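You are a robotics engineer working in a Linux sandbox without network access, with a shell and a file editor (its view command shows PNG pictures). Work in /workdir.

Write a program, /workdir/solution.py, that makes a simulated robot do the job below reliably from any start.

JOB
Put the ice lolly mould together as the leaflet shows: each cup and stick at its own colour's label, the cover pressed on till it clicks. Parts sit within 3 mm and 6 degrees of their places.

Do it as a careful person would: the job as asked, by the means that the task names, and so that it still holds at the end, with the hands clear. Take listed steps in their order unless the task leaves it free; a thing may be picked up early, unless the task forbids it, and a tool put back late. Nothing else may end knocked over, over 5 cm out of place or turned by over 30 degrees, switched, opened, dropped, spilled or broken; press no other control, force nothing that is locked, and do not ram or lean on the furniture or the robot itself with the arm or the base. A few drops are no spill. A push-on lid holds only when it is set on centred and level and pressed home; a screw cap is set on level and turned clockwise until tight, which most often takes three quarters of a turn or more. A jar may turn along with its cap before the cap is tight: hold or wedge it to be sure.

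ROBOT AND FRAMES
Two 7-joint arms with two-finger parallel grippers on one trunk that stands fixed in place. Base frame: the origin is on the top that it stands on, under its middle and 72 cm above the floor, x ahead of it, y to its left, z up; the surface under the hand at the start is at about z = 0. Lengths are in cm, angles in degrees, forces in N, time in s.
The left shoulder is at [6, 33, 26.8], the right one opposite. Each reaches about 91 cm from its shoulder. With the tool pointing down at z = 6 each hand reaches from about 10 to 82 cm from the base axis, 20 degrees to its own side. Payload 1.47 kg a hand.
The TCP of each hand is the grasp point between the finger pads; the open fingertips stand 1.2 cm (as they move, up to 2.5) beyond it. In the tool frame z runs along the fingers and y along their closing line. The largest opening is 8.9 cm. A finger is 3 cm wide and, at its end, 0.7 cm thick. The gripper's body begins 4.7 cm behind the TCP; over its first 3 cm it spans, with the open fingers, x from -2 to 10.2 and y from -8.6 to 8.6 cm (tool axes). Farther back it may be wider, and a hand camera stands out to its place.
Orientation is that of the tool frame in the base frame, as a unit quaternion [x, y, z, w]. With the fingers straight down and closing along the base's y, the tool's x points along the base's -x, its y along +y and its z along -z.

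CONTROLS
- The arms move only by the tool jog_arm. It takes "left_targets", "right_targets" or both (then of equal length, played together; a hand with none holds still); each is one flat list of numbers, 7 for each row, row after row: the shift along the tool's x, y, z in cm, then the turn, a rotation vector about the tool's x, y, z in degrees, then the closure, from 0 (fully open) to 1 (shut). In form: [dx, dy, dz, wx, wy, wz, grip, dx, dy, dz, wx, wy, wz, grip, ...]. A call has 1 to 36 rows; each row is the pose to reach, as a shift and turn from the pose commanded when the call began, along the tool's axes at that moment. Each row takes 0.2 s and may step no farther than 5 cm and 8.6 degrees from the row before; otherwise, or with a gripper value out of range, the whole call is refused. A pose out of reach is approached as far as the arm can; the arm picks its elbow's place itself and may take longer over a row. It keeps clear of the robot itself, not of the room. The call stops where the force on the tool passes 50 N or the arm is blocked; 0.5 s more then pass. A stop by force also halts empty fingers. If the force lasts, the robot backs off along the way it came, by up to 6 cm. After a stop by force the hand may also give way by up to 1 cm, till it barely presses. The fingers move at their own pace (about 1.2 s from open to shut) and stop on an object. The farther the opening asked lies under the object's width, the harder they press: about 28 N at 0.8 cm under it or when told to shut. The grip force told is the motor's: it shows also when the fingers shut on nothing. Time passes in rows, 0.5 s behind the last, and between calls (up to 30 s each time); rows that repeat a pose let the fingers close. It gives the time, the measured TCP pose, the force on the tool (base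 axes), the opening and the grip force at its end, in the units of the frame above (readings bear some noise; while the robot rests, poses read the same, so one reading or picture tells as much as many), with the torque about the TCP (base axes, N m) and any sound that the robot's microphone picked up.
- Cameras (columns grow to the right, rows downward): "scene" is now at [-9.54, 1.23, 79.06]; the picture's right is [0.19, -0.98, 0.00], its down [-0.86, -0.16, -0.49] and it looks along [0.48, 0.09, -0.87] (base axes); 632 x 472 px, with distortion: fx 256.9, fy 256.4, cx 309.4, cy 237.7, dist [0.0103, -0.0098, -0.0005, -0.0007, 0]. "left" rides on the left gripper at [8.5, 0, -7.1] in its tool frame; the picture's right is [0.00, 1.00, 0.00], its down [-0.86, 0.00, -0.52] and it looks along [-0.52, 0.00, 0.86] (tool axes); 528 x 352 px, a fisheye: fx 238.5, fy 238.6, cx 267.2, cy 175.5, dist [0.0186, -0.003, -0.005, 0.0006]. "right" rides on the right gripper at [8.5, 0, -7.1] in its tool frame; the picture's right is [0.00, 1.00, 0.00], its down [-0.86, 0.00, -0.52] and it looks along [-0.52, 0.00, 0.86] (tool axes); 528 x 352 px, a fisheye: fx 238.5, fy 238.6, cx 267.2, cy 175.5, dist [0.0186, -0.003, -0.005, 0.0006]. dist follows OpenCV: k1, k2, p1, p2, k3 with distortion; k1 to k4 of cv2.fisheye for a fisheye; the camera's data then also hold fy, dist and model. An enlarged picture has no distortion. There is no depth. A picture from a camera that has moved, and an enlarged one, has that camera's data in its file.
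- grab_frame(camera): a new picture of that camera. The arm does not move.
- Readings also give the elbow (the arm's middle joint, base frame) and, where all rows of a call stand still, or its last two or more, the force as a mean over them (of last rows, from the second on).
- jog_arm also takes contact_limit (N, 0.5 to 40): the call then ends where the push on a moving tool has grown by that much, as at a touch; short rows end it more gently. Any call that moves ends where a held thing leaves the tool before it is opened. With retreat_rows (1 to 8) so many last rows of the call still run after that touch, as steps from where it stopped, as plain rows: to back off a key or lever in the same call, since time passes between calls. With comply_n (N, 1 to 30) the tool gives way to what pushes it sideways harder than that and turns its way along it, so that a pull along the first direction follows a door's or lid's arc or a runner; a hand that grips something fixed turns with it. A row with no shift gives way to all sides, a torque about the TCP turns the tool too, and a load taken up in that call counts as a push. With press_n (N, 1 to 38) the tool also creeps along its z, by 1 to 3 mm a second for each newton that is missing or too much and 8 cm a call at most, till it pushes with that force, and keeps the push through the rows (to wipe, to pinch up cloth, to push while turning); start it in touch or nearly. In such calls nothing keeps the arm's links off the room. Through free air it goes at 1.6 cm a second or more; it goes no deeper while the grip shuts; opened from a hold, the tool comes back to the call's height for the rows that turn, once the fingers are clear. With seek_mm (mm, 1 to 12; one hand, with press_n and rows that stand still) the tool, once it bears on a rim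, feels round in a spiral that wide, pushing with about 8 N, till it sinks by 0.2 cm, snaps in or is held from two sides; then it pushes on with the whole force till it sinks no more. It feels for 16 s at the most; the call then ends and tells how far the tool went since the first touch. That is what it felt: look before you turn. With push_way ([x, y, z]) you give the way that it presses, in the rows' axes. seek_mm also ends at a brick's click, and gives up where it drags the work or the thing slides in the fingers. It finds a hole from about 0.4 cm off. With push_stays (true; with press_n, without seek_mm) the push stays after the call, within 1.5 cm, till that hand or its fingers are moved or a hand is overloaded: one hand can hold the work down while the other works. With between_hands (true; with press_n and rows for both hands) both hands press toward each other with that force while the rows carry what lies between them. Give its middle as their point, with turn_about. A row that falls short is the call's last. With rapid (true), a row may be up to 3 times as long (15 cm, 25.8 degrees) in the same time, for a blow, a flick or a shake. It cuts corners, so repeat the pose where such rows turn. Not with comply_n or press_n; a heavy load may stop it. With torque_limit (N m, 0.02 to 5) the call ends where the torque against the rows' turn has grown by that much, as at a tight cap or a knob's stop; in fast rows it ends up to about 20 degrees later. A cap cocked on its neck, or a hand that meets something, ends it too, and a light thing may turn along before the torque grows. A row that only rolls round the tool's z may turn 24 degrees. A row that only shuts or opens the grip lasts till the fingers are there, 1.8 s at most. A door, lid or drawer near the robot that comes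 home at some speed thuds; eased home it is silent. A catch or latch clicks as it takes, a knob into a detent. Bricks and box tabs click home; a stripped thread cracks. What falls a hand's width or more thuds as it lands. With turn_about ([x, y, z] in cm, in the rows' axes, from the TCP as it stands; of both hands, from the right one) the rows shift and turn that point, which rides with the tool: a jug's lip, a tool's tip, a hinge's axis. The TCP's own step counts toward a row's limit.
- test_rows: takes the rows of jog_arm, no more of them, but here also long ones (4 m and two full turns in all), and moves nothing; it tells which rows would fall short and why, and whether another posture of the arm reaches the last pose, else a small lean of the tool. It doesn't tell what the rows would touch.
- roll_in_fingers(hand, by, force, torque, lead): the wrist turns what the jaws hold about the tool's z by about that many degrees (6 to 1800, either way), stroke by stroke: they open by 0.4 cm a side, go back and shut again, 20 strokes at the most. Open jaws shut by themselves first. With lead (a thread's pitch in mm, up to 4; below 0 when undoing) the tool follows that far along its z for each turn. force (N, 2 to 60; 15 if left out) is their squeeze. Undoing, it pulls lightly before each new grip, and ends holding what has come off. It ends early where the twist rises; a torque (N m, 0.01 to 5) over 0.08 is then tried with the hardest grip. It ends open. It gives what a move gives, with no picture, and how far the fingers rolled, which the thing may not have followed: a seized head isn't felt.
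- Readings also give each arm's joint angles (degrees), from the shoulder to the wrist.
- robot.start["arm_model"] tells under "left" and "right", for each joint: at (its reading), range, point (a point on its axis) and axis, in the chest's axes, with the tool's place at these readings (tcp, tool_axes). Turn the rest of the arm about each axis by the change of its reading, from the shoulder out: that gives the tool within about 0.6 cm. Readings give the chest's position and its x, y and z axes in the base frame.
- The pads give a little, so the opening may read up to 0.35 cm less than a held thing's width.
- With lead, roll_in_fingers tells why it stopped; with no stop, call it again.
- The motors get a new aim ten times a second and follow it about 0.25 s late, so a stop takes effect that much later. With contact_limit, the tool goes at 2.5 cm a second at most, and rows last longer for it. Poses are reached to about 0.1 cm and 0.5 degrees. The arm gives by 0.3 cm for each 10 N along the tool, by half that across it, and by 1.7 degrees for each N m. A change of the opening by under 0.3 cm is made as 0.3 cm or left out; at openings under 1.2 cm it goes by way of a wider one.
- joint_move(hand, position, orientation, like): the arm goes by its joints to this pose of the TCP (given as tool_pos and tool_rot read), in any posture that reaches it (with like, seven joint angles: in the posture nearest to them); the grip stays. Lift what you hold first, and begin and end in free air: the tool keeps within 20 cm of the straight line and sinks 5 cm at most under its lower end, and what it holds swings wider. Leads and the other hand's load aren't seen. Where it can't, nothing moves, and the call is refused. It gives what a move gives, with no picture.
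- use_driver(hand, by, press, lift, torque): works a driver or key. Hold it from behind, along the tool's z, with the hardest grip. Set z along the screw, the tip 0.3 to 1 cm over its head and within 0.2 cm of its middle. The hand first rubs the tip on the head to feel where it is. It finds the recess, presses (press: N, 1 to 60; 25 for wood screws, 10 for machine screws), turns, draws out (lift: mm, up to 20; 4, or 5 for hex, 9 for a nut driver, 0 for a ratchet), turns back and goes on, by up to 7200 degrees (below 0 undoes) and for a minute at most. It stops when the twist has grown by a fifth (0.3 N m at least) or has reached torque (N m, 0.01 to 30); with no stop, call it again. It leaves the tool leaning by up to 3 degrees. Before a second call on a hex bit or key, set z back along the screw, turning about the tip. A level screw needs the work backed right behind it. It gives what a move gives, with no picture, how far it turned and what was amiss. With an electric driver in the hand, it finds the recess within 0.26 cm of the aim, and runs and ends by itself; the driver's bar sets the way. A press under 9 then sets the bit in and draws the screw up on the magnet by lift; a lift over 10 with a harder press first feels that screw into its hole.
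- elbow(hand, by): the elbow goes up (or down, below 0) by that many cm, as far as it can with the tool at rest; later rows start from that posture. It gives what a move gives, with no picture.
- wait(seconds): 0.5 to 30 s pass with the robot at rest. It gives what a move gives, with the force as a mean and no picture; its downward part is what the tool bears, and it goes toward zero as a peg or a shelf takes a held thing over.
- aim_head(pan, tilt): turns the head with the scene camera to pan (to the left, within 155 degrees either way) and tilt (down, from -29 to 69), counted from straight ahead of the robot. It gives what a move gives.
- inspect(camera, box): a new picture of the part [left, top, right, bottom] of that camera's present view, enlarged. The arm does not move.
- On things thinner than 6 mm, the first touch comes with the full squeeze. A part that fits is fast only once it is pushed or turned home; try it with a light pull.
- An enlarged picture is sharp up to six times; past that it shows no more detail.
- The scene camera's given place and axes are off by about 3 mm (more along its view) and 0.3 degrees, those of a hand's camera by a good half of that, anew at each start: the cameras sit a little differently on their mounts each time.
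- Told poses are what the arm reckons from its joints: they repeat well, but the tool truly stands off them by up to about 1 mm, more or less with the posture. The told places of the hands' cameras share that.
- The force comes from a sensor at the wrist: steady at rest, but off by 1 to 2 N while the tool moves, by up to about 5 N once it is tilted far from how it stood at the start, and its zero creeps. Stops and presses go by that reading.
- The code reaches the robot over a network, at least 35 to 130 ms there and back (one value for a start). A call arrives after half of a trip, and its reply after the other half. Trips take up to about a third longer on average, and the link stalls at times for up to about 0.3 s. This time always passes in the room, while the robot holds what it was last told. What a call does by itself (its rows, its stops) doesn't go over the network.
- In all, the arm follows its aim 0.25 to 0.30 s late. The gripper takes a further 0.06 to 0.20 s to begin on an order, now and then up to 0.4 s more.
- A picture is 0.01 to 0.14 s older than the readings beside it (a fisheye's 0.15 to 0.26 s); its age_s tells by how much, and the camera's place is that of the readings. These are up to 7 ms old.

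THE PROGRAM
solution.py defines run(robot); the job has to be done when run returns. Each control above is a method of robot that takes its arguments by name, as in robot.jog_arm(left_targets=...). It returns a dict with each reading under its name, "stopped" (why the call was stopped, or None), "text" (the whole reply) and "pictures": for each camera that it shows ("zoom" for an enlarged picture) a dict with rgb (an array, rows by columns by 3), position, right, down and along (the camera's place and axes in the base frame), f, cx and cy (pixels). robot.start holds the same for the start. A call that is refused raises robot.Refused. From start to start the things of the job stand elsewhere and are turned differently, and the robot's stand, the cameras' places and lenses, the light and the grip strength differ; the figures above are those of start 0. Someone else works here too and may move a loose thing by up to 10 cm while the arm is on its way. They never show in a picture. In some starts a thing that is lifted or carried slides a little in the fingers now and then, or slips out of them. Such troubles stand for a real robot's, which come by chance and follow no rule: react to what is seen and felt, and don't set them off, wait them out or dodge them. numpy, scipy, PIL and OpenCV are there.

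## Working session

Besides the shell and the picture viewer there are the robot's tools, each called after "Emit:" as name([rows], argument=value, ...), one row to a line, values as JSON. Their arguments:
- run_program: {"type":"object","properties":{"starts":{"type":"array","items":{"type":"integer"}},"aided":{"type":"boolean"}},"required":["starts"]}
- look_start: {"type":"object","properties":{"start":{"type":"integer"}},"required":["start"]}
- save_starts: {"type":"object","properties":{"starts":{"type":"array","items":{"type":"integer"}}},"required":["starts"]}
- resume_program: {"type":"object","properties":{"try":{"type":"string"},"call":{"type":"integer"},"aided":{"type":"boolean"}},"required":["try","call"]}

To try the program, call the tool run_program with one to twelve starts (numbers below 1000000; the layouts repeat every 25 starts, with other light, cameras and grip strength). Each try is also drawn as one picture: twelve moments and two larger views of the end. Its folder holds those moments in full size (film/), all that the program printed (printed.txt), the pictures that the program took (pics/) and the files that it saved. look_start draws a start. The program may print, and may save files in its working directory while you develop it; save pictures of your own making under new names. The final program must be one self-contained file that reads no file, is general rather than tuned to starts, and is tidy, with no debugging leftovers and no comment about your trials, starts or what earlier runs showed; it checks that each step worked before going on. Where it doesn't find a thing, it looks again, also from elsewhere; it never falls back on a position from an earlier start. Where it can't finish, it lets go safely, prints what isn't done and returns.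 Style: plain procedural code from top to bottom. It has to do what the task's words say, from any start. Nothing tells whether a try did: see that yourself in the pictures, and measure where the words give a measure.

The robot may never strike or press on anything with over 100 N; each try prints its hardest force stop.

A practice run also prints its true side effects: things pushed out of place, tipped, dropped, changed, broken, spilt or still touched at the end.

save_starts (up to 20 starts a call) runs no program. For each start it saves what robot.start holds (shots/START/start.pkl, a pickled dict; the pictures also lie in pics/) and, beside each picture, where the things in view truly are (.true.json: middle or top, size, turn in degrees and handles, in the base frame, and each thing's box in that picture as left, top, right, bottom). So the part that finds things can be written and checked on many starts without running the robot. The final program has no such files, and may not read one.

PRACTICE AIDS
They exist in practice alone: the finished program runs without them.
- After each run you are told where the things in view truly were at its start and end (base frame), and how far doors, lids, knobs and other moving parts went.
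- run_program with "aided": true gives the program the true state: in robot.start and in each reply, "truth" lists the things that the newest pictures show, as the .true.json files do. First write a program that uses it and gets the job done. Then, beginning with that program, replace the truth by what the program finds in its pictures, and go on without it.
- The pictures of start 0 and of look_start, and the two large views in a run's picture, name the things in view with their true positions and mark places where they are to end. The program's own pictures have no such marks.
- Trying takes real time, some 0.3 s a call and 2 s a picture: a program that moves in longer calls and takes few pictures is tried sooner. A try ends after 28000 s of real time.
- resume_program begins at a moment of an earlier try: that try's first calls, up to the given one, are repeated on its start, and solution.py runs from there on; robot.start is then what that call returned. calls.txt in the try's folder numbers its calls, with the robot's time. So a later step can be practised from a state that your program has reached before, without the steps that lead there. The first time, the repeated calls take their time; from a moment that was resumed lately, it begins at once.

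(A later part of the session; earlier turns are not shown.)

```bash
cd /workdir && cat src/p1_shapes.py src/p2_vision.py
```

```text
"""Puts the ice lolly mould together: cups into the rack, cover on, sticks in.

Lengths are in cm and angles in degrees. A pose is a 4 x 4 matrix in the base frame.
"""
import contextlib
import itertools

import cv2
import numpy as np
from scipy.spatial import ConvexHull
from scipy.spatial.distance import cdist
from scipy.spatial.transform import Rotation

# ---------------------------------------------------------------- poses

UP = np.array([0.0, 0.0, 1.0])


def shift(x=0.0, y=0.0, z=0.0):
    pose = np.eye(4)
    pose[:3, 3] = x, y, z
    return pose


def turn(x=0.0, y=0.0, z=0.0):
    """The pose that turns by this rotation vector."""
    pose = np.eye(4)
    pose[:3, :3] = Rotation.from_rotvec([x, y, z], degrees=True).as_matrix()
    return pose


def inverse(pose):
    return np.linalg.inv(pose)


def carry(pose, points):
    return np.asarray(points, float) @ pose[:3, :3].T + pose[:3, 3]


def turn_of(pose):
    return Rotation.from_matrix(pose[:3, :3]).as_rotvec(degrees=True)


def apart(a, b):
    """The distance and the angle between two poses."""
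    step = inverse(a) @ b
    return np.linalg.norm(step[:3, 3]), np.linalg.norm(turn_of(step))


def unit(vectors):
    return vectors / (np.linalg.norm(vectors, axis=-1, keepdims=True) + 1e-12)


def heading(vector):
    return np.degrees(np.arctan2(vector[1], vector[0]))


def slope(vector):
    """The angle between a unit vector and the vertical."""
    return np.degrees(np.arccos(np.clip(vector[2], -1, 1)))


def on_table(x, y, yaw):
    return shift(x, y) @ turn(z=yaw)


# ---------------------------------------------------------------- shapes of the parts


def ring(half_x, half_y, radius, z, x=0.0, y=0.0):
    """The corners of a level rounded rectangle, anticlockwise."""
    corners = []
    for quarter, (sx, sy) in enumerate(((1, 1), (-1, 1), (-1, -1), (1, -1))):
        for angle in np.radians(90 * quarter + np.array([0, 30, 60, 90] if radius else [0])):
            corners.append([x + sx * (half_x - radius) + radius * np.cos(angle),
                            y + sy * (half_y - radius) + radius * np.sin(angle), z])
    return np.array(corners)


def solid(*rings):
    """A convex body, as its corners and its bounding planes."""
    points = np.vstack(rings)
    return {'points': points, 'planes': np.unique(ConvexHull(points).equations.round(4), axis=0)}


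def slab(half_x, half_y, radius, low, high, x=0.0, y=0.0, bevel=0.0):
    levels = ((low, bevel), (low + bevel, 0), (high - bevel, 0), (high, bevel))
    return solid(*[ring(half_x - b, half_y - b, max(radius - b, 0), z, x, y) for z, b in levels])


def corners_of(shape):
    return np.vstack([body['points'] for body in shape['solids']])


def middle_of(shape):
    return (corners_of(shape).min(0) + corners_of(shape).max(0)) / 2


def block(half_x, half_y, low, high, x=0.0, y=0.0):
    """A box that the arms keep clear of: its centre and its half sizes."""
    return shift(x, y, (low + high) / 2), np.array([half_x, half_y, (high - low) / 2])


COLOURS = ('yellow', 'purple', 'green', 'orange')
PARTS = [colour + ' cup' for colour in COLOURS] + ['cover'] + [colour + ' stick' for colour in COLOURS]
HOLES = (-6.9, -2.3, 2.3, 6.9)
PINS = (-10.4, 10.4)
RACK_TOP, STAND_TOP = 7.0, 5.8
COVER_FOOT, COVER_TOP = 1.45, 1.95
CUP_RIM, CUP_TOP = 6.2, 7.6
BLADE, GUARD_TOP, STICK_TOP = 5.2, 5.6, 9.2
LABEL_Y, LABEL_Z = 3.62, 6.15
TABLE_SIZE = (80.0, 120.0)

# solids: convex pieces; loops: rims in flat faces, anticlockwise as seen from outside; blocks: boxes to keep clear of.
SHAPES = {
    'rack': {
        'solids': [slab(12.0, 3.6, 0.6, 6.5, RACK_TOP, bevel=0.05), slab(12.0, 4.8, 0.9, 0, 0.4, bevel=0.05)]
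        + [slab(0.25, 3.4, 0, 0.4, 6.5, x=x) for x in (-11.55, 11.55)]
        + [slab(0.4, 0.4, 0.39, RACK_TOP - 0.2, 9.4, x=x, bevel=0.15) for x in PINS],
        'loops': [ring(11.97, 3.57, 0.6, RACK_TOP)] + [ring(1.43, 2.53, 0, RACK_TOP, x=x) for x in HOLES],
        'blocks': [block(12.0, 3.7, 5.4, RACK_TOP), block(12.0, 4.8, 0, 0.4)]
        + [block(0.4, 3.5, 0, RACK_TOP, x=x) for x in (-11.55, 11.55)]
        + [block(0.4, 0.4, RACK_TOP, 9.4, x=x) for x in PINS]},
    'cover': {
        'solids': [slab(11.7, 2.8, 0.6, COVER_FOOT, COVER_TOP, bevel=0.05)]
        + [slab(1.1, 2.4, 0.4, 0, COVER_FOOT, x=x) for x in PINS],
        'loops': [ring(11.65, 2.75, 0.55, COVER_TOP)] + [ring(0.38, 0.88, 0, COVER_TOP, x=x) for x in HOLES]
        + [ring(0.23, 0.73, 0, COVER_TOP - 0.15, x=x) for x in HOLES]
        + [ring(0.6, 0.6, 0.59, COVER_TOP, x=x) for x in PINS]
        + [ring(0.23, 0.73, 0, COVER_FOOT, x=x)[::-1] for x in HOLES]
        + [ring(*size, 0, x=x)[::-1] for x in PINS for size in ((1.1, 2.4, 0.4), (0.5, 0.5, 0.49))],
        'blocks': [block(11.7, 2.8, COVER_FOOT, COVER_TOP)] + [block(1.1, 2.4, 0, COVER_FOOT, x=x) for x in PINS]},
    'cup': {
        'solids': [slab(1.66, 2.76, 0.3, CUP_RIM, CUP_TOP, bevel=0.05),
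                   solid(ring(1.16, 2.12, 0.3, 0), ring(1.32, 2.4, 0.3, CUP_RIM))],
        'loops': [ring(1.1, 2.2, 0.3, CUP_TOP)],
        'blocks': [block(1.65, 2.75, CUP_RIM, CUP_TOP), block(1.25, 2.3, 0, CUP_RIM)]},
    'stick': {
        'solids': [slab(1.4, 2.4, 0.8, BLADE, GUARD_TOP, bevel=0.05),
                   solid(ring(0.5, 1.1, 0.4, GUARD_TOP), ring(0.5, 1.1, 0.4, STICK_TOP - 0.2),
                         ring(0.3, 0.9, 0.2, STICK_TOP)),
                   slab(0.15, 0.65, 0, 0.5, BLADE), solid(ring(0.15, 0.35, 0, 0), ring(0.15, 0.65, 0, 0.5))],
        'loops': [],
        'blocks': [block(1.4, 2.4, BLADE, GUARD_TOP), block(0.5, 1.1, GUARD_TOP, STICK_TOP),
                   block(0.15, 0.65, 0, BLADE)]},
    'stand': {
        'solids': [slab(10.45, 2.7, 0, 4.3, STAND_TOP)] + [slab(0.6, 4.0, 0, 0, 4.1, x=x) for x in (-9.95, 9.95)],
        'loops': [ring(0.22, 0.75, 0, STAND_TOP, x=x) for x in (-7.5, -2.5, 2.5, 7.5)],
        'blocks': [block(10.5, 2.8, 4.0, STAND_TOP)] + [block(0.6, 4.0, 0, 4.1, x=x) for x in (-9.95, 9.95)]},
    'leaflet': {
        'solids': [solid(ring(21.0, 0.05, 0, 0, y=-9.5), ring(21.0, 0.05, 0, 26.5, y=5.3))],
        'loops': [],
        'blocks': [(shift(0, -2.1, 13.25) @ turn(x=-29.2) @ shift(y=2), np.array([21.0, 2.2, 15.4])),
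                   block(21.0, 4.5, 0, 26.5, y=6.5), block(21.0, 6.0, 0, 10.0, y=3.0)]},
}
# What shows of the rack with its cover on, and of a stick in a slot.
COVERED_RACK = {
    'solids': SHAPES['rack']['solids'] + [solid(body['points'] + RACK_TOP * UP) for body in SHAPES['cover']['solids']],
    'loops': [loop + RACK_TOP * UP for loop in SHAPES['cover']['loops']] + SHAPES['rack']['loops'][:1]}
SLOTTED_STICK = {'solids': SHAPES['stick']['solids'][:2], 'loops': []}
LABEL = {'solids': [slab(1.8, 0.1, 0, LABEL_Z - 0.6, LABEL_Z + 0.6, y=y) for y in (-LABEL_Y, LABEL_Y)], 'loops': []}

# ---------------------------------------------------------------- shape of a hand

OPEN = 8.9


def tip_reach(opening):
    """How far the fingertips stand beyond the TCP; they swing on links 5.5 cm long."""
    return np.sqrt(5.5 ** 2 - ((opening - 1.8) / 2) ** 2) - 3.0


def finger_shape(opening):
    """Both fingers in the tool frame: the plates, then the ribs on their backs."""
    tip, upright = tip_reach(opening), turn(x=90)
    layers = ((1.59, 2.1, 0.4, 0.2, 0.69, 2.1), (1.51, 2.0, 0.4, 0.0, 0.2, 2.11), (0.8, 2.6, 0.6, 0.7, 1.45, 3.4))
    return {'loops': [], 'solids': [
        solid(*[carry(upright, ring(hx, hz, radius, side * (opening / 2 + depth), y=tip - back))
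                for depth in (inner, outer)])
        for hx, hz, radius, inner, outer, back in layers for side in (-1, 1)]}


def hand_shape(opening):
    """All of a hand that its own camera has to look past: the fingers, their links and the palm."""
    tip, gap = tip_reach(opening), opening / 2
    arms = [solid(ring(1.3, 1.2, 0, tip - 3.0, y=side * (gap + 1.3)), ring(1.3, 1.8, 0, tip - 6, y=side * (gap + 2.4)),
                  ring(1.3, 2.5, 0, -7, y=side * (gap / 2 + 3))) for side in (-1, 1)]
    return {'loops': [], 'solids': finger_shape(opening)['solids'] + arms + [solid(ring(2.3, 5, 0, -4.7), ring(3.7, 4, 0, -15))]}

# ---------------------------------------------------------------- pictures


def project(picture, points):
    """The pixels at which points of the base frame show."""
    offset = np.asarray(points, float) - picture['position']
    x, y, z = (offset @ picture[axis] for axis in ('right', 'down', 'along'))
    k = picture.get('dist')
    if picture.get('model') == 'fisheye':
        radius = np.hypot(x, y) + 1e-9
        angle = np.arctan2(radius, z)
        scale = angle * np.polyval([k[3], k[2], k[1], k[0], 1], angle ** 2) / radius
        x, y = x * scale, y * scale
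    else:
        x, y = x / np.maximum(z, 0.1), y / np.maximum(z, 0.1)
        if k is not None:
            r2 = np.minimum(x * x + y * y, 3.0)
            scale = np.polyval([k[4], k[1], k[0], 1], r2)
            x, y = (x * scale + 2 * k[2] * x * y + k[3] * (r2 + 2 * x * x),
                    y * scale + 2 * k[3] * x * y + k[2] * (r2 + 2 * y * y))
    return np.stack([picture['cx'] + picture['f'] * x, picture['cy'] + picture.get('fy', picture['f']) * y], -1) - 0.5


def in_frame(picture, pixels, margin=2):
    rows, columns = picture['rgb'].shape[:2]
    inside = ((pixels >= margin) & (pixels <= [columns - 1 - margin, rows - 1 - margin])).all(-1)
    if picture.get('model') == 'fisheye':
        inside &= np.linalg.norm(pixels - [picture['cx'], picture['cy']], axis=-1) < 0.48 * columns - margin
    return inside


def read(image, pixels):
    """The image's values at a two-dimensional array of pixels."""
    pixels = np.clip(pixels, -1e4, 1e4).astype(np.float32)
    return cv2.remap(image, pixels[..., 0], pixels[..., 1], cv2.INTER_LINEAR)


def ramp(values, zero, one):
    return np.clip((values - zero) / (one - zero), 0, 1)


def white_balance(picture):
    """The gains that undo a camera's colour cast: the brightest things in its view are a warm white."""
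    rgb = cv2.blur(picture['rgb'].astype(np.float32), (5, 5)).reshape(-1, 3)
    rgb = rgb[(rgb.min(1) > 5) & (rgb.max(1) < 240)]
    gains = [1.06, 1.0, 0.93] / np.median(rgb[rgb[:, 1] >= np.percentile(rgb[:, 1], 88)], 0)
    return gains * 115 / np.median(rgb * gains)


def balanced(picture, gains):
    return dict(picture, rgb=cv2.transform(picture['rgb'], np.diag(gains)))


def tint(picture, name):
    """A map of how well each pixel matches a colour; it is kept with the picture."""
    if name not in picture:
        rgb = cv2.GaussianBlur(picture['rgb'].astype(np.float32), (0, 0), 0.8)
        hue, saturation, value = cv2.split(cv2.cvtColor(rgb + 3, cv2.COLOR_RGB2HSV))
        red, green, blue = cv2.split(np.log(rgb + 8))
        if name in HUES:
            (first, low, high, last), (pale, rich) = HUES[name]
            picture[name] = (ramp(hue, first, low) * ramp(hue, last, high)
                             * ramp(saturation, pale, rich) * ramp(value, 10, 22))
        else:
            picture[name] = {'dark': ramp(value, 90, 40), 'pale': ramp(saturation, 0.2, 0.1) * ramp(value, 55, 85),
                             'red': red - green,
                             'grey': 2 * (green - red) + 0.5 * blue, 'wood': ramp(green - blue, 0.3, 0.5)}[name]
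    return picture[name]


# For each colour: the hues at which its match begins, is full, falls off and ends; and likewise its saturation.
HUES = {'yellow': ((32, 39, 55, 64), (0.35, 0.6)), 'purple': ((235, 255, 314, 337), (0.15, 0.35)),
        'green': ((60, 75, 125, 145), (0.2, 0.4)), 'orange': ((8, 15, 28, 35), (0.53, 0.77))}
# What is left of each colour where glare makes it pale, as weights of red, green and blue.
CASTS = {'yellow': (0, 1, -1), 'purple': (0, -1, 1), 'green': (-0.5, 1, -0.5), 'orange': (1, -1, 0)}

# ---------------------------------------------------------------- fitting a shape to its edges


def free_lengths(eye, rays, things):
    """How far each line of sight goes till it meets one of the (shape, pose) things."""
    lengths = np.full(len(rays), np.inf)
    for shape, pose in things:
        origin, turned = carry(inverse(pose), eye), rays @ pose[:3, :3]
        for body in shape['solids']:
            normals, offsets = body['planes'][:, :3], body['planes'][:, 3]
            rate = turned @ normals.T + 1e-12
            meet = -(normals @ origin + offsets) / rate
            enter, leave = np.where(rate < 0, meet, 0).max(1), np.where(rate > 0, meet, np.inf).min(1)
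            lengths = np.minimum(lengths, np.where(enter < leave, enter, np.inf))
    return lengths


def screened(eye, points, things, short=0.35):
    """Which lines of sight meet one of the things at least `short` before their points."""
    return free_lengths(eye, unit(points - eye), things) < np.linalg.norm(points - eye, axis=1) - short


def edge_points(picture, shape, pose, others):
    """Points on the shape's visible edges in its own frame, their outward directions, and which are on its outline."""
    eye = carry(inverse(pose), picture['position'])
    lines = [(loop, False) for loop in shape['loops'] if np.linalg.det(loop[:3] - eye) < 0]
    for body in shape['solids']:
        rays = body['points'] - eye
        toward = unit(rays).mean(0)
        flat = rays @ np.linalg.svd(toward[None])[2][1:].T / (rays @ toward)[:, None]
        lines.append((body['points'][cv2.convexHull(flat.astype(np.float32), returnPoints=False).ravel()], True))
    points, outward, is_rim = [], [], []
    for line, rim in lines:
        steps = np.roll(line, -1, 0) - line
        pixels = project(picture, carry(pose, line))
        lengths = np.minimum(np.linalg.norm(np.roll(pixels, -1, 0) - pixels, axis=1), 600) + 1e-6
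        marks = np.arange(2, lengths.sum(), np.clip(lengths.sum() / 40, 2.5, 7))
        index = np.searchsorted(np.cumsum(lengths), marks)
        share = 1 - (np.cumsum(lengths)[index] - marks) / lengths[index]
        on_line = line[index] + share[:, None] * steps[index]
        across = unit(np.cross(steps[index], on_line - eye))
        points.append(on_line)
        outward.append(across * np.sign((across * (on_line - line.mean(0))).sum(1, keepdims=True)))
        is_rim.append(np.full(len(marks), rim))
    points, outward, is_rim = np.vstack(points), np.vstack(outward), np.concatenate(is_rim)
    world, beside = carry(pose, points), carry(pose, points + 0.08 * outward)
    keep = in_frame(picture, project(picture, world), 4)
    keep &= ~np.where(is_rim, screened(picture['position'], beside, [(shape, pose)], -1e3),
                      screened(picture['position'], world, [(shape, pose)], 0.5))
    for side in (-0.12, 0.12):
        keep &= ~screened(picture['position'], carry(pose, points + side * outward), others)
    return points[keep], outward[keep], is_rim[keep]


def edge_offsets(picture, pixels, normals, window, colour, is_rim):
    """How far along its normal the likeliest edge lies from each pixel, and how clear it is.

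    On the outline, the colour has to fade outward.
    """
    steps = np.arange(-int(2.5 * window) - 4, int(2.5 * window) + 5)
    sideways = normals[:, ::-1] * [1.5, -1.5]
    lanes = [pixels[:, None] + k * sideways[:, None] + steps[:, None] * normals[:, None] for k in (-1, 0, 1)]
    rgb = picture['rgb'].astype(np.float32)
    blur = max(0.8, window / 6)
    profile = cv2.GaussianBlur(sum(read(rgb, lane) for lane in lanes) / 3, (2 * int(3 * blur) + 1, 1), blur)
    strength = np.linalg.norm(np.gradient(profile, axis=1), axis=2) * blur
    clear = strength / (strength + 5)
    if colour:
        match, gap = sum(read(tint(picture, colour), lane) for lane in lanes) / 3, int(2.5 + blur)
        cast = profile @ CASTS.get(colour, (0, 0, 0))
        fades = [np.roll(values, gap, 1) - np.roll(values, -gap, 1) for values in (match, cast)]
        clear[is_rim] *= np.maximum(ramp(fades[0], 0.05, 0.5), 0.8 * ramp(fades[1], 3, 12))[is_rim]
    clear *= (strength >= np.roll(strength, 1, 1)) & (strength > np.roll(strength, -1, 1))
    best = 3 + np.argmax((clear * np.exp(-0.5 * (steps / window) ** 2))[:, 3:-3], 1)
    rows = np.arange(len(pixels))
    before, peak, after = (strength[rows, best + k] for k in (-1, 0, 1))
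    fraction = np.clip(0.5 * (after - before) / (2 * peak - before - after + 1e-6), -0.5, 0.5)
    return steps[best] + fraction, clear[rows, best]


def fit(picture, shape, pose, frame, spread, colour=None, others=(), reach=0.6):
    """Moves a shape onto its edges in the picture.

    It may shift along and turn about the axes of `frame` by about the six values of `spread`, and the edges
    are sought `reach` far. Gives the new pose and the share of its visible edges that were found, which is 0
    where they enclose another part's colour.
    """
    scale = picture['f'] / np.linalg.norm(pose[:3, 3] - picture['position'])
    stiffness = np.diag(1 / np.square(spread))
    change, moved, found = np.zeros(6), pose, 0.0
    for window in np.geomspace(max(reach * scale, 3), 1.6, 6):
        points, outward, is_rim = edge_points(picture, shape, moved, others)
        if len(points) < 15:
            return pose, 0.0
        for _ in range(3):
            world = carry(moved, points)
            pixels = project(picture, world)
            rates = np.stack([project(picture, world + 0.01 * axis) - pixels for axis in np.eye(3)], 2) / 0.01
            normals = unit(np.einsum('nij,nj->ni', rates, outward @ moved[:3, :3].T))
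            offsets, clear = edge_offsets(picture, pixels, normals, window, colour, is_rim)
            pull = np.einsum('ni,nij->nj', normals, rates)
            lever = world - carry(frame, change[:3])
            rows = np.hstack([pull @ frame[:3, :3], np.radians(np.cross(lever, pull)) @ frame[:3, :3]])
            step = np.zeros(6)
            for _ in range(3):
                weights = clear / (1 + ((offsets - rows @ step) / (0.6 * window)) ** 2) * 40 / window / len(points)
                step = np.linalg.solve(rows.T * weights @ rows + stiffness,
                                       rows.T * weights @ offsets - stiffness @ change)
            change += step
            moved = frame @ shift(*change[:3]) @ turn(*change[3:]) @ inverse(frame) @ pose
        found = np.mean((np.abs(offsets - rows @ step) < 1.0 + 0.025 * scale) & (clear > 0.3))
    if colour in HUES:
        within = project(picture, carry(moved, points - 0.15 * outward))[None]
        matches = {name: read(tint(picture, name), within).mean() for name in HUES}
        found *= max(matches.values()) < matches[colour] + 0.15
    return moved, float(found)
```

```bash
cd /workdir && cat src/p3_finding.py
```

```text
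# ---------------------------------------------------------------- finding things anywhere on the table

# The table's plane is searched on this grid.
CORNER, CELL = np.array([-25.0, -100.0]), 0.25
GRID = np.moveaxis(np.mgrid[:560, :800], 0, -1) * CELL + CORNER


def plan_view(picture, colour, height, stride=1):
    """A colour's map laid over the grid at this height, and where the picture covers the grid."""
    grid = GRID[::stride, ::stride]
    if (height, stride) not in picture:
        picture[height, stride] = project(picture, np.dstack([grid, np.full(grid.shape[:2], height)]))
    pixels = picture[height, stride]
    return read(tint(picture, colour), pixels), in_frame(picture, pixels)


def find_table(picture):
    """The table's far right corner, where the walls meet, as a pose whose x points through the far wall."""
    redness, covered = plan_view(picture, 'red', 0.0, 2)
    near = covered & (np.linalg.norm(GRID[::2, ::2] - [30, 0], axis=-1) < 40)
    wood = covered & (np.abs(redness - np.percentile(redness[near], 75)) < 0.09)
    wood = cv2.morphologyEx(wood.astype(np.uint8), cv2.MORPH_OPEN, np.ones((7, 7)))
    _, patches, stats, _ = cv2.connectedComponentsWithStats(wood)
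    points = GRID[::2, ::2][(patches > 0) & (stats[patches, 4] > 300)]

    def sharpness(yaw):
        along = points @ turn(z=yaw)[:2, :2] + np.random.default_rng(0).uniform(-0.25, 0.25, points.shape)
        return sum(np.square(np.diff(np.histogram(a, np.arange(-200, 200))[0])).sum() for a in along.T)

    yaw = max(np.arange(-90, 0), key=sharpness)
    facing = min(turn(z=yaw), turn(z=yaw + 90), key=lambda pose: np.ptp(points @ pose[:2, 0]))
    points = points @ facing[:2, :2]
    return facing @ shift(points[:, 0].max(), points[:, 1].min())


def straddles(corners, pitch=2.0):
    """Pairs of points just within and just beyond the edges of a flat face."""
    normal = np.cross(corners[1] - corners[0], corners[2] - corners[1])
    pairs = []
    for a, b in zip(corners, np.roll(corners, -1, 0)):
        outward = unit(np.cross(b - a, normal))
        count = max(round(np.linalg.norm(b - a) / pitch), 1)
        pairs += [a + (b - a) * (k + 0.5) / count + np.outer([-0.7, 0.7], outward) for k in range(count)]
    return np.array(pairs)


# For each large thing: the colour that sets it off, by how much, and where.
OUTLINES = {
    'leaflet': ('grey', 0.2, straddles(np.array([[-21, -9.5, 0], [21, -9.5, 0], [21, 5.3, 26.5], [-21, 5.3, 26.5]]), 4)),
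    'rack': ('grey', 0.25, np.vstack([straddles(ring(12.0, 3.6, 0, RACK_TOP))]
                                     + [straddles(ring(1.43, 2.53, 0, RACK_TOP, x=x))[:, ::-1] for x in HOLES])),
    'cover': ('grey', 0.6, straddles(ring(11.7, 2.8, 0, COVER_TOP))),
    'stand': ('wood', 0.7, straddles(ring(10.5, 2.8, 0, STAND_TOP))),
}


def large_guesses(picture, kind):
    """The likeliest poses of a large thing, from the contrast along its outline."""
    colour, contrast, pairs = OUTLINES[kind]
    layers = {}
    for z in set(pairs[..., 2].round(1).ravel()):
        values, covered = plan_view(picture, colour, z, 2)
        layers[z] = np.pad(np.where(covered, values / contrast, np.nan), 60, constant_values=np.nan)
    rows, columns = GRID[::2, ::2].shape[:2]
    yaws, scores = np.arange(-180, 0, 3), []
    for yaw in yaws:
        cells = np.round(carry(turn(z=yaw), pairs)[..., :2] / (2 * CELL)).astype(int) + 60
        score = np.zeros((rows // 2, columns // 2), np.float32)
        for cell, heights in zip(cells, pairs[..., 2].round(1)):
            inner, outer = (layers[z][i:i + rows:2, j:j + columns:2] for (i, j), z in zip(cell, heights))
            score += np.fmin(np.fmax(inner - outer, 0), 1)
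        scores.append(score / len(pairs))
    scores, guesses = np.array(scores), []
    for _ in range(5):
        k, i, j = np.unravel_index(np.argmax(scores), scores.shape)
        guesses.append((scores[k, i, j], on_table(*GRID[4 * i, 4 * j], yaws[k])))
        scores[:, max(i - 2, 0):i + 3, max(j - 2, 0):j + 3] = 0
    return guesses


def resting(kind, tipped):
    """The pose in which a part that is tipped this way touches the table, with its middle over the origin."""
    points = carry(tipped, corners_of(SHAPES[kind]))
    return shift(*-(points.min(0) + points.max(0))[:2] / 2, -points[:, 2].min()) @ tipped


# How the coloured parts may rest: their kind, their pose, which of their solids show, and the turn that repeats it.
RESTS = [('cup', np.eye(4), slice(None), 180), ('cup', resting('cup', turn(x=180)), slice(None), 180),
         ('cup', resting('cup', turn(y=85.4)), slice(None), 360), ('cup', resting('cup', turn(x=84.1)), slice(None), 360),
         ('stick', shift(z=STAND_TOP - BLADE), slice(0, 2), 180),
         ('stick', resting('stick', turn(y=-104.3)), slice(None), 360)]


def silhouette(picture, bodies, pose, centre, size):
    """A square of the grid round `centre` that shows what these solids hide of the table."""
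    eye, canvas = picture['position'], np.zeros((size, size), np.uint8)
    for body in bodies:
        rays = carry(pose, body['points']) - eye
        cells = (eye[:2] + rays[:, :2] * eye[2] / np.maximum(-rays[:, 2:], 1) - centre) / CELL + (size - 1) / 2
        cv2.fillConvexPoly(canvas, cv2.convexHull(np.round(16 * cells[:, ::-1]).astype(np.int32)), 1, shift=4)
    return canvas


def small_guesses(picture, colour):
    """For each patch of a colour: how well the part that suits it best covers it, its kind and its pose."""
    values, covered = plan_view(picture, colour, 0.0)
    mask = cv2.morphologyEx((covered & (values > 0.4)).astype(np.uint8), cv2.MORPH_CLOSE, np.ones((3, 3)))
    count, patches, stats, centres = cv2.connectedComponentsWithStats(mask)
    eye, guesses = picture['position'], []
    for k in 1 + np.argsort(-stats[1:, 4])[:8]:
        if stats[k, 4] * CELL ** 2 < 7:
            break
        size = int(np.clip(2 * stats[k, 2:4].max(), 60, 240))
        patch = cv2.getRectSubPix((patches == k).astype(np.float32), (size, size), tuple(centres[k]))
        centre, options = CORNER + CELL * centres[k, ::-1], []
        for kind, rest, shown, period in RESTS:
            nearer = 1 - carry(rest, SHAPES[kind]['solids'][0]['points']).mean(0)[2] / eye[2]
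            for yaw in range(0, period, 12):
                pose = on_table(*eye[:2] + (centre - eye[:2]) * nearer, yaw) @ rest
                for _ in range(2):
                    drawn = silhouette(picture, SHAPES[kind]['solids'][shown], pose, centre, size)
                    sums = cv2.moments(drawn)
                    off = np.array([sums['m01'], sums['m10']]) / (sums['m00'] + 1e-6) - (size - 1) / 2
                    pose = shift(*-off * CELL * nearer) @ pose
                options.append((np.minimum(drawn, patch).sum() / np.maximum(drawn, patch).sum(), kind, pose))
        guesses.append(sorted(options, key=lambda option: -option[0]))
    return guesses


# ---------------------------------------------------------------- finding a part that lies askew


def patch_rays(picture, colour, lookalikes, chances, random):
    """Lines of sight into the likeliest patch of a colour that the lookalikes do not account for, and round it.

    `chances` rates each cell of the grid. Gives the rays and their weights, which add up to 1 within the patch
    and are negative round it.
    """
    def widened(mask, cells):
        return cv2.dilate(mask.astype(np.uint8), np.ones((2 * cells + 1,) * 2)) > 0

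    def rays_to(spots):
        return unit(np.column_stack([spots, np.zeros(len(spots))]) - picture['position'])

    values, covered = plan_view(picture, colour, 0.0)
    covered &= chances > 0
    mask = covered & (values > 0.4)
    accounted = mask.copy()
    accounted[mask] = np.isfinite(free_lengths(picture['position'], rays_to(GRID[mask]), lookalikes))
    covered &= ~widened(accounted, 3)
    mask &= covered
    _, patches = cv2.connectedComponents(widened(mask, 5).astype(np.uint8))
    inside = mask & (patches == np.argmax(np.bincount(patches[mask], chances[mask], 1)))
    around = covered & widened(inside, 7) & ~widened(mask, 1)
    if min(inside.sum(), around.sum()) * CELL ** 2 < 4:
        return None
    spots = np.vstack([random.choice(GRID[inside], 150), random.choice(GRID[around], 250)])
    return rays_to(spots), np.repeat([1 / 150, -around.sum() / inside.sum() / 250], [150, 250])


def cover_scores(kind, places, turns, eye, rays, weights, lengths):
    """How well a part covers a patch, and no more, at each of many poses; the rays are free for these lengths."""
    origins = np.einsum('ni,nij->jn', eye - places, turns)[..., None].astype(np.float32)
    rates = 1 / (np.moveaxis(turns, 2, 0).astype(np.float32) @ rays.T.astype(np.float32) + 1e-9)
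    shown = np.zeros(rates.shape[1:], bool)
    for centre, half in SHAPES[kind]['blocks']:
        ends = [((centre[:3, 3] + side * half).astype(np.float32)[:, None, None] - origins) * rates for side in (-1, 1)]
        shown |= np.minimum(*ends).max(0) < np.minimum(np.maximum(*ends).min(0), lengths.astype(np.float32))
    return shown @ weights


def askew_guesses(kind, views, random):
    """The poses in which a part best covers its patches in several views: each an eye, rays, weights and lengths."""
    aims = [unit(rays[weights > 0].mean(0)) for _, rays, weights, _ in views]
    across = [np.eye(3) - np.outer(aim, aim) for aim in aims]
    centre = np.linalg.solve(sum(across) + 1e-6 * np.eye(3), sum(a @ view[0] for a, view in zip(across, views)))
    middle, brood = middle_of(SHAPES[kind]), 12
    sizes = np.maximum(np.ptp(corners_of(SHAPES[kind]), axis=0) / 3 - 2.4, 0.6)

    def rate(middles, turns):
        lowest = middles[:, 2] + (turns.as_matrix()[:, 2] @ (corners_of(SHAPES[kind]) - middle).T).min(1)
        covered = [cover_scores(kind, middles - turns.apply(middle), turns.as_matrix(), *view) for view in views]
        return np.mean(covered, 0) - 0.2 * np.maximum(-0.3 - lowest, 0)

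    turns = Rotation.from_quat(random.normal(size=(2500, 4)))
    middles = centre + turns.apply(sizes * random.normal(size=(2500, 3)))
    scores = rate(middles, turns)
    for spread in np.geomspace(1, 0.12, 14):
        parents = np.repeat(np.argsort(-scores)[:int(150 * spread ** 1.2)], brood)
        noise = spread * random.normal(size=(len(parents), 6))
        noise[::brood] = 0
        middles = middles[parents] + turns[parents].apply(np.sqrt(0.6 * sizes) * noise[:, :3])
        turns = Rotation.from_rotvec(0.25 * noise[:, 3:]) * turns[parents]
        scores = rate(middles, turns)
        best = scores.reshape(-1, brood).argmax(1) + np.arange(0, len(scores), brood)
        middles, turns, scores = middles[best], turns[best], scores[best]
    return [(scores[k], shift(*middles[k]) @ turn(*turns[k].as_rotvec(degrees=True)) @ shift(*-middle))
            for k in np.argsort(-scores)]
```

```bash
cd /workdir && cat src/p4_arms.py
```

```text
# ---------------------------------------------------------------- what is known

HANDS = ('left', 'right')
rig = {}      # the robot, the model of each arm, the table and the closure last asked of each hand
now = {}      # the newest readings
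things = {}   # the pose of each thing that has been found and is not held, by name
places = {}   # where each part belongs, in the rack's frame
mounted = []  # the parts that have been put there
loads = {}    # for a hand that holds a part: the part's name and its pose in the tool frame
lost = set()  # the things that are no longer where they were last seen
askew = set()  # the parts that do not rest flat on the table
misses = []   # the poses of the tool at which a grip has failed
sounds = []   # what the microphone has picked up


class Setback(Exception):
    """A step has not worked."""


class Blocked(Setback):
    """An arm cannot go where it should, and has stayed where it was."""


def kind_of(name):
    return name.split()[-1]


def colour_of(name):
    return name.split()[0] if ' ' in name else None


def other(hand):
    return HANDS[hand == 'left']


def tool(hand):
    pose = shift(*now[hand + '_tool_pos'])
    pose[:3, :3] = Rotation.from_quat(now[hand + '_tool_rot']).as_matrix()
    return pose


def joints(hand):
    return np.array(now[hand + '_joint angles'], float)


def width(hand):
    return now[hand + '_grip_width']


# ---------------------------------------------------------------- the arms and the room they need

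# The right arm as rods (link, from, to, radius), measured from the shoulder with the joints at FOLDED.
# The left arm is its mirror image.
FOLDED = np.array([0, 0, 0, 180, 0, 0, 0.0])
RODS = ((0, (0, -1.5, 0), (0, 5, 0), 5.0), (1, (0, 8.5, 0), (0, 8.5, 9), 5.0), (1, (0, 8.5, 9), (0, 0, 15), 5.0),
        (2, (0, 0, 15), (0, 0, 23), 4.7), (2, (5.2, 2, 29.3), (5.2, -7.5, 29.3), 4.6),
        (3, (5.2, -8, 29.3), (13, -8, 19), 4.5), (3, (13, -8, 19), (13, 2, 17), 4.5),
        (4, (13, 0, 17), (13, 0, 7), 4.5), (4, (13, -4.5, 4), (13, -4.5, -5), 3.9),
        (5, (13, 1.5, -5), (20.6, 0, -3.5), 4.1), (5, (20.6, 0, -3.5), (20.6, 0, -13), 4.1))
MAST = (((0, 0, 1), (0, 0, 3), 6.5), ((-9, 0, 9), (5.5, 0, 9), 3.6), ((-1, 0, 11), (-16, 0, 72), 3.8),
        ((-16, 0, 76), (-11, 0, 80), 8.0))
ARM_ROOM, HAND_ROOM, WAY_ROOM = 1.5, 0.5, 1.2
ELBOW_STRETCH = 30.0  # near a straight elbow the arm does not keep to a posture
WRIST_FOLD = 146.0  # if the wrist folds farther, the hand's camera may touch the forearm
LOOSE_TOP = 10.0  # nothing that may be moved about stands higher
# The walls stand this far off the table; the side wall gives way to a barred window behind its jamb.
WALL, JAMB, BARS = 0.0, -61.0, 7.0


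def beads(start, end, radius):
    """A rod as a row of spheres: x, y, z and radius."""
    count = 2 + int(np.linalg.norm(np.subtract(end, start)) / radius)
    return np.linspace([*start, radius], [*end, radius], count)


def hand_spheres(opening):
    tip, gap = tip_reach(opening), opening / 2
    finger = [(x, gap + 0.35, tip - back, 0.35) for x in (-1.25, 0, 1.25) for back in (0.35, 1.5, 2.7, 3.85)]
    finger += [(0, gap + 0.8, tip - 1.5, 0.65), (0, gap + 0.8, tip - 2.7, 0.65), (0, gap + 1.3, tip - 4.4, 1.4)]
    side = [(0, gap + 2.8, tip - 6.3, 1.5), (0, gap / 2 + 3.6, -6.8, 1.7), (0, 1.7, -6.8, 2.6), (0, 1.3, -10, 3.2)]
    middle = [(0, 0, -13, 4.0), (-3.8, 0, -9.8, 2.4), (9.5, 0, -8, 2.4), (6, 0, -10.5, 1.5)]
    half = np.vstack([finger, np.add(side, [0, 0, 0, HAND_ROOM])])
    return np.vstack([half, half * [1, -1, 1, 1], np.add(middle, [0, 0, 0, HAND_ROOM])])


def links(arm, angles):
    """For each row of joint angles, the poses of the seven links and of the tool."""
    pose, poses = np.eye(4), []
    for j in range(7):
        step = np.tile(np.eye(4), (len(angles), 1, 1))
        turns = np.outer(angles[:, j] - arm['at'][j], arm['axis'][j])
        step[:, :3, :3] = Rotation.from_rotvec(turns, degrees=True).as_matrix()
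        step[:, :3, 3] = arm['point'][j] - step[:, :3, :3] @ arm['point'][j]
        pose = pose @ step
        poses.append(pose)
    return np.stack(poses + [pose @ arm['tool']], 1)


def model_arm(hand):
    model, chest = now['arm_model'][hand], shift(*now['chest position'])
    chest[:3, :3] = np.transpose(now['chest axes'])
    axes = np.array(model['axis']) @ chest[:3, :3].T
    arm = {'at': np.array(model['at']), 'range': np.array(model['range']), 'point': carry(chest, model['point']),
           'axis': axes / np.linalg.norm(axes, axis=1, keepdims=True), 'tool': tool(hand),
           'side': np.sign(axes[0, 2]), 'link': [], 'spheres': []}
    arm['range'][3, 0], arm['range'][5, 1] = ELBOW_STRETCH, WRIST_FOLD
    folded = inverse(links(arm, FOLDED[None])[0]) @ shift(*arm['point'][0])
    for link, start, end, radius in RODS:
        for sphere in beads(start, end, radius + ARM_ROOM):
            arm['link'].append(link)
            arm['spheres'].append([*carry(folded[link], sphere[:3] * [1, arm['side'], 1]), sphere[3]])
    return arm


def filling(name, pose):
    """Points all through a part that is at this pose."""
    return np.vstack([carry(pose @ centre, list(itertools.product(*[np.linspace(-h, h, 2 + int(h / 1.5)) for h in half])))
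                      for centre, half in SHAPES[kind_of(name)]['blocks']])


def spheres(hand, angles, opening, load=None):
    """For each row of joint angles, the centres of spheres that fill the arm and its load; their radii and links."""
    arm, points = rig[hand], filling(*load) if load else np.zeros((0, 3))
    local = np.vstack([arm['spheres'], hand_spheres(opening), np.column_stack([points, np.zeros(len(points))])])
    link = np.array(arm['link'] + [7] * (len(local) - len(arm['link'])))
    poses = links(arm, angles)[:, link]
    return np.einsum('nsij,sj->nsi', poses[..., :3, :3], local[:, :3]) + poses[..., :3, 3], local[:, 3], link


def gaps_to(points, names):
    """How far points are from the nearest of these things."""
    gaps = np.full(points.shape[:-1], np.inf)
    for name in names:
        for centre, half in SHAPES[kind_of(name)]['blocks']:
            beyond = np.abs(carry(inverse(things[name] @ centre), points)) - half
            gaps = np.minimum(gaps, np.linalg.norm(np.maximum(beyond, 0), axis=-1) + np.minimum(beyond.max(-1), 0))
    return gaps


def clearance(hand, angles, opening, load=None, target=None, mate=None, floor=0.0):
    """For each row of joint angles, the room that is left round the arm, and round the hand with its load.

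    The thing named `target` does not count. `mate` holds the postures of the other arm, if not its present one.
    """
    centres, radii, link = spheres(hand, angles, opening, load)
    x, y, z = np.moveaxis(carry(inverse(rig['table']), centres), -1, 0)
    gaps = np.min([z - floor, WALL - x, y + BARS, np.hypot(np.maximum(JAMB - x, 0), np.maximum(y + WALL, 0))], 0)
    low = z - radii < 33
    gaps[low] = np.minimum(gaps[low], gaps_to(centres[low], things.keys() - {target}))
    fixed = [beads(*carry(turn(z=now['head pan, tilt'][0]), rod[:2]), rod[2]) for rod in MAST]
    for shoulder in (rig[side]['point'][0] for side in HANDS):
        fixed += [beads(shoulder * [1, 1, 0], shoulder, 6.9), [[*shoulder[:2], 0, 7.8], [*shoulder, 7.5]]]
    for posture in [joints(other(hand))] if mate is None else mate:
        balls, sizes, _ = spheres(other(hand), posture[None], width(other(hand)), loads.get(other(hand)))
        fixed.append(np.column_stack([balls[0], sizes]))
    fixed = np.vstack(fixed)
    for k in np.flatnonzero(link >= 1):
        others = fixed if link[k] >= 3 else fixed[np.linalg.norm(fixed[:, :2] - rig[hand]['point'][0, :2], axis=1) > 1]
        gaps[:, k] = np.minimum(gaps[:, k], (cdist(centres[:, k], others[:, :3]) - others[:, 3]).min(1))
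    upper, lower = link <= 2, link >= 5
    between = np.linalg.norm(centres[:, lower, None] - centres[:, None, upper], axis=-1) - radii[upper] + ARM_ROOM
    gaps[:, lower] = np.minimum(gaps[:, lower], between.min(2))
    gaps -= radii
    return gaps[:, link < 7].min(1), gaps[:, link == 7].min(1)


def solve(arm, angles, goals, rounds):
    """Leads each row of joint angles to its goal for the tool; also tells which got there within their ranges."""
    for _ in range(rounds):
        poses = links(arm, angles)
        tips = poses[:, 7, :3, 3]
        twist = Rotation.from_matrix(goals[:, :3, :3] @ poses[:, 7, :3, :3].transpose(0, 2, 1)).as_rotvec()
        error = np.hstack([(goals[:, :3, 3] - tips) / 30, twist])
        axes = np.einsum('njab,jb->nja', poses[:, :7, :3, :3], arm['axis'])
        points = np.einsum('njab,jb->nja', poses[:, :7, :3, :3], arm['point']) + poses[:, :7, :3, 3]
        rates = np.concatenate([np.cross(axes, tips[:, None] - points) / 30, axes], 2)
        step = (rates @ np.linalg.solve(rates.transpose(0, 2, 1) @ rates + 1e-3 * np.eye(6), error[..., None]))[..., 0]
        angles = angles + np.degrees(step / np.maximum(1, np.abs(step).max(1, keepdims=True) / 0.5))
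        angles[:, 6] = (angles[:, 6] + 180) % 360 - 180
    low, high = arm['range'].T + [[8, 4, 8, 8, 8, 6, 10], [-8, -4, -8, -2, -8, -6, -10]]
    return angles, ((low < angles) & (angles < high)).all(1) & (np.abs(error).max(1) < 1e-3)


def rate_ways(hand, ways, opening, load=None, target=None, mate=None, tries=30):
    """Finds postures for each way, which is a row of tool poses to be passed in straight lines.

    Gives the cost of each way (infinite where it is blocked or out of reach) and the joint angles at its poses.
    Where a way leads down, the load is meant to touch and does not count. After setbacks chance has a part in
    the costs, so that a new attempt goes about it differently.
    """
    arm, ways, random = rig[hand], np.array(ways), rig['random']
    goals = np.repeat(ways, tries, 0)
    wrists = goals[:, 0, :3, 3] - 20 * goals[:, 0, :3, 2] - arm['point'][0]
    seeds = np.tile([0, -10, 0, 120, 0, 70, 0.0], (len(goals), 1))
    seeds[2::6, 3:6], seeds[5::6, 3:6] = (150, 160, -60), (150, -160, -60)
    wild = np.tile(np.linspace(0, 1.4, tries), len(ways))[:, None]
    swivel = 45 * wild * random.normal(size=(len(goals), 1))
    seeds += swivel * [1, 0, -1, 0, 0, 0, 0] + wild * random.normal(size=seeds.shape) * [15, 20, 15, 10, 30, 15, 90]
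    seeds[:, 0] += arm['side'] * heading(wrists.T)
    seeds[1::tries] = joints(hand)
    angles, good = solve(arm, seeds, goals[:, 0], 25)
    costs = (np.abs(angles - joints(hand)) @ [2, 2, 2, 1, 1, 1, 0.5] + np.abs(angles) @ [0, 0, 1, 0, 2, 0, 0]) / 100
    rows, room = np.flatnonzero(good), np.full(len(goals), 4.0)
    postures = np.repeat(angles[:, None], ways.shape[1], 1)
    for k in range(ways.shape[1]):
        if len(rows):
            before = postures[rows, max(k - 1, 0)]
            postures[rows, k], good = solve(arm, before, goals[rows, k], 6)
            aloft = ways[0, k, 2, 3] > ways[0, 0, 2, 3] - 1
            arm_room, hand_room = clearance(hand, postures[rows, k], opening, load if aloft else None, target, mate)
            room[rows] = np.minimum(room[rows], np.minimum(arm_room, 2 * hand_room + 1))
            rows = rows[good & (np.abs(postures[rows, k] - before).max(1) < 45) & (arm_room > 0) & (hand_room > 0.05)]
    costs = np.where(np.isin(np.arange(len(goals)), rows), costs + 4 - room, np.inf).reshape(len(ways), tries)
    costs += 1.5 * rig['setbacks'] * (random.uniform(size=costs.shape) + 2 * random.uniform(size=(len(ways), 1)))
    return costs.min(1), postures[costs.argmin(1) + tries * np.arange(len(ways))]


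def is_free(hand, goal, target):
    """Whether there is room for the hand at a pose that it is to reach in a straight line."""
    angles, _ = solve(rig[hand], joints(hand)[None], goal[None], 12)
    return min(clearance(hand, angles, width(hand), None, target))[0] > -0.3


def line(start, end, count=4):
    """Poses from one to another, for poses that are turned alike."""
    return list(np.linspace(start, end, count))


def route(hand, goal):
    """Postures between which the joints can move in straight lines from the present one to `goal`; a load stays low."""
    limits, random, ends = (rig[hand]['range'] + [10, -10]).T, rig['random'], np.array([joints(hand), goal])
    ceiling = 45 + 8 * rig['setbacks'] if hand in loads else np.inf

    def room(angles):
        """The room round the arm, round the hand and under the ceiling. A hand that is high up strays farther."""
        arm_room, hand_room = clearance(hand, angles, width(hand), loads.get(hand), floor=LOOSE_TOP)
        height = links(rig[hand], angles)[:, 7, 2, 3]
        return np.column_stack([arm_room, hand_room - np.clip((height - 35) / 5, 0, 3), ceiling - height])

    def free_part(a, b):
        angles = np.linspace(a, b, 2 + int(np.abs(b - a) @ [1, 1, 0.7, 0.7, 0.4, 0.4, 0.2] / 2.5))
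        needed = np.minimum((end_room - 0.1 + 0.03 * cdist(angles, ends)[..., None]).min(1), WAY_ROOM)
        for k in range(0, len(angles), 25):
            free = (room(angles[k:k + 25]) >= needed[k:k + 25]).all(1)
            if not free.all():
                return angles[max(k + np.argmin(free) - 3, 0)], False
        return b, True

    end_room, trees = room(ends), [[end] for end in ends[:, None]]
    for attempt in range(400):
        aim = ends[1]
        if attempt:
            aim = ends[0] + random.uniform(size=7 if attempt % 3 == 0 else 1) * (ends[1] - ends[0])
            aim = np.clip(aim + random.uniform(3, min(10 + attempt, 60)) * random.normal(size=7), *limits)
        for tree in trees[::-1 if attempt % 2 else 1]:
            branch = min(tree, key=lambda branch: np.linalg.norm(branch[-1] - aim))
            aim, arrived = free_part(branch[-1], aim)
            tree.append(np.vstack([branch, aim]))
        if arrived:
            rest, stops = list(trees[0][-1][1:]) + list(trees[1][-1][-2::-1]), [ends[0]]
            while rest:
                k = next((k for k in range(len(rest) - 1, 0, -1) if free_part(stops[-1], rest[k])[1]), 0)
                stops, rest = stops + [rest[k]], rest[k + 1:]
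            return stops
    raise Blocked(f'the {hand} arm finds no free way')


# ---------------------------------------------------------------- moving


def call(control, **arguments):
    try:
        reply = getattr(rig['robot'], control)(**arguments)
    except rig['robot'].Refused as refusal:
        raise Blocked(f'{control} was refused: {refusal}') from None
    now.update(reply)
    sounds.extend(line for line in reply['text'].splitlines() if line.startswith('heard'))
    return reply


def is_holding(hand, across):
    return max(across - 0.45, across / 2) < width(hand)


def check_loads():
    for hand, (name, pose) in list(loads.items()):
        if not is_holding(hand, rig[hand]['holding']):
            del loads[hand]
            things[name] = shift(*(tool(hand) @ pose)[:2, 3])
            lost.add(name)
            raise Setback(f'the {name} has slipped out of the fingers')


def swing(hand, angles, halvings=2):
    """Moves the joints straight to a posture; in two halves, if the whole is refused."""
    pose = links(rig[hand], angles[None])[0, 7]
    try:
        reply = call('joint_move', hand=hand, position=pose[:3, 3].tolist(), like=angles.tolist(),
                     orientation=Rotation.from_matrix(pose[:3, :3]).as_quat().tolist())
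    except Blocked:
        if not halvings:
            raise
        for part_way in ((joints(hand) + angles) / 2, angles):
            swing(hand, part_way, halvings - 1)
        return
    rig[hand]['aim'] = tool(hand) if reply['stopped'] else pose
    check_loads()
    if reply['stopped'] or apart(tool(hand), pose)[0] > 1:
        raise Setback(f'the {hand} arm was stopped on its way: {reply["stopped"]}')


def travel(hand, goal, replans=3):
    """Follows a route in short swings; seeks a new one if the arm takes another posture than it was asked to."""
    stops, postures = route(hand, goal), []
    for start, end in zip(stops, stops[1:]):
        count = 1 + int((np.abs(end - start) / [45, 45, 45, 45, 40, 35, 180]).max())
        postures += list(np.linspace(start, end, count + 1)[1:])
    while postures:
        angles = postures.pop(0)
        swing(hand, angles)
        if postures and replans and np.abs(joints(hand) - angles).max() > 15:
            return travel(hand, goal, replans - 1)


def slide(hand, goal, pace=2.0, **limits):
    """Moves the tool in a straight line, by `pace` for each row."""
    step = inverse(rig[hand]['aim']) @ goal
    move = np.r_[step[:3, 3], turn_of(step)]
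    count = min(1 + int(max(np.linalg.norm(move[:3]) / pace, np.linalg.norm(move[3:]) / 5)), 36)
    rows = [[*move * (k + 1) / count, rig[hand]['closure']] for k in range(count)]
    reply = call('jog_arm', **{hand + '_targets': np.ravel(rows).tolist()}, **limits)
    rig[hand]['aim'] = tool(hand) if reply['stopped'] or apart(tool(hand), goal)[0] > 0.5 else goal
    check_loads()
    return reply


def set_opening(hand, opening):
    rig[hand]['closure'] = float(np.clip(1 - opening / OPEN, 0, 1))
    call('jog_arm', **{hand + '_targets': [0, 0, 0, 0, 0, 0, rig[hand]['closure']] * 2})


def rise(hand, height=14.0):
    """Lifts a hand straight up until its fingertips and what it holds are at least this high."""
    centres, radii, link = spheres(hand, joints(hand)[None], width(hand), loads.get(hand))
    lacking = height - (centres[0, :, 2] - radii)[link == 7].min()
    if lacking > 0.5:
        slide(hand, shift(z=lacking) @ tool(hand))


def park(hand, mate=()):
    """Raises an arm on its own side, where it hides nothing and leaves room for these postures of the other."""
    options = np.array([[pan, lean, 0, 40, 0, 135, roll] for pan in range(-140, 141, 10)
                        for lean in (-24, -10) for roll in (np.clip(joints(hand)[6], -150, 150), -90, 0, 90)], float)
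    costs = 1 + np.abs(options - joints(hand)).sum(1) / 100
    if tool(hand)[2, 3] > 55:
        options, costs = np.vstack([joints(hand), options]), np.r_[0, costs]
    room = np.minimum(*clearance(hand, options, width(hand), loads.get(hand), mate=[joints(other(hand)), *mate]))
    best = options[np.argmin(costs + np.abs(options[:, 0] + 25) / 30 - 4 * np.minimum(room, 2.5))]
    if np.abs(best - joints(hand)).max() > 12:
        rise(hand)
        travel(hand, best)


def park_empty_hands():
    """Parks the lower hand first, as it may be in the other's way."""
    for hand in sorted(HANDS, key=lambda hand: tool(hand)[2, 3]):
        if hand not in loads:
            with contextlib.suppress(Blocked):
                park(hand)


def best_way(hand, ways, opening, load=None, target=None, mate=None):
    """Of several ways, the cheapest: its cost, its number and the joint angles at its poses."""
    costs, postures = rate_ways(hand, ways, opening, load, target, mate)
    best = int(np.argmin(costs))
    return costs[best], best, postures[best]


def start_way(hand, ways, opening, target=None, extra=0.0):
    """Parks the other arm and goes to the start of the best of these ways; gives its number, or None."""
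    for mate in ([], None):
        costs, postures = rate_ways(hand, ways, opening, loads.get(hand), target, mate)
        best = int(np.argmin(costs + extra))
        if not np.isfinite(costs[best]):
            return None
        if mate is not None and other(hand) not in loads:
            with contextlib.suppress(Blocked):
                park(other(hand), postures[best])
    travel(hand, postures[best, 0])
    return best
```

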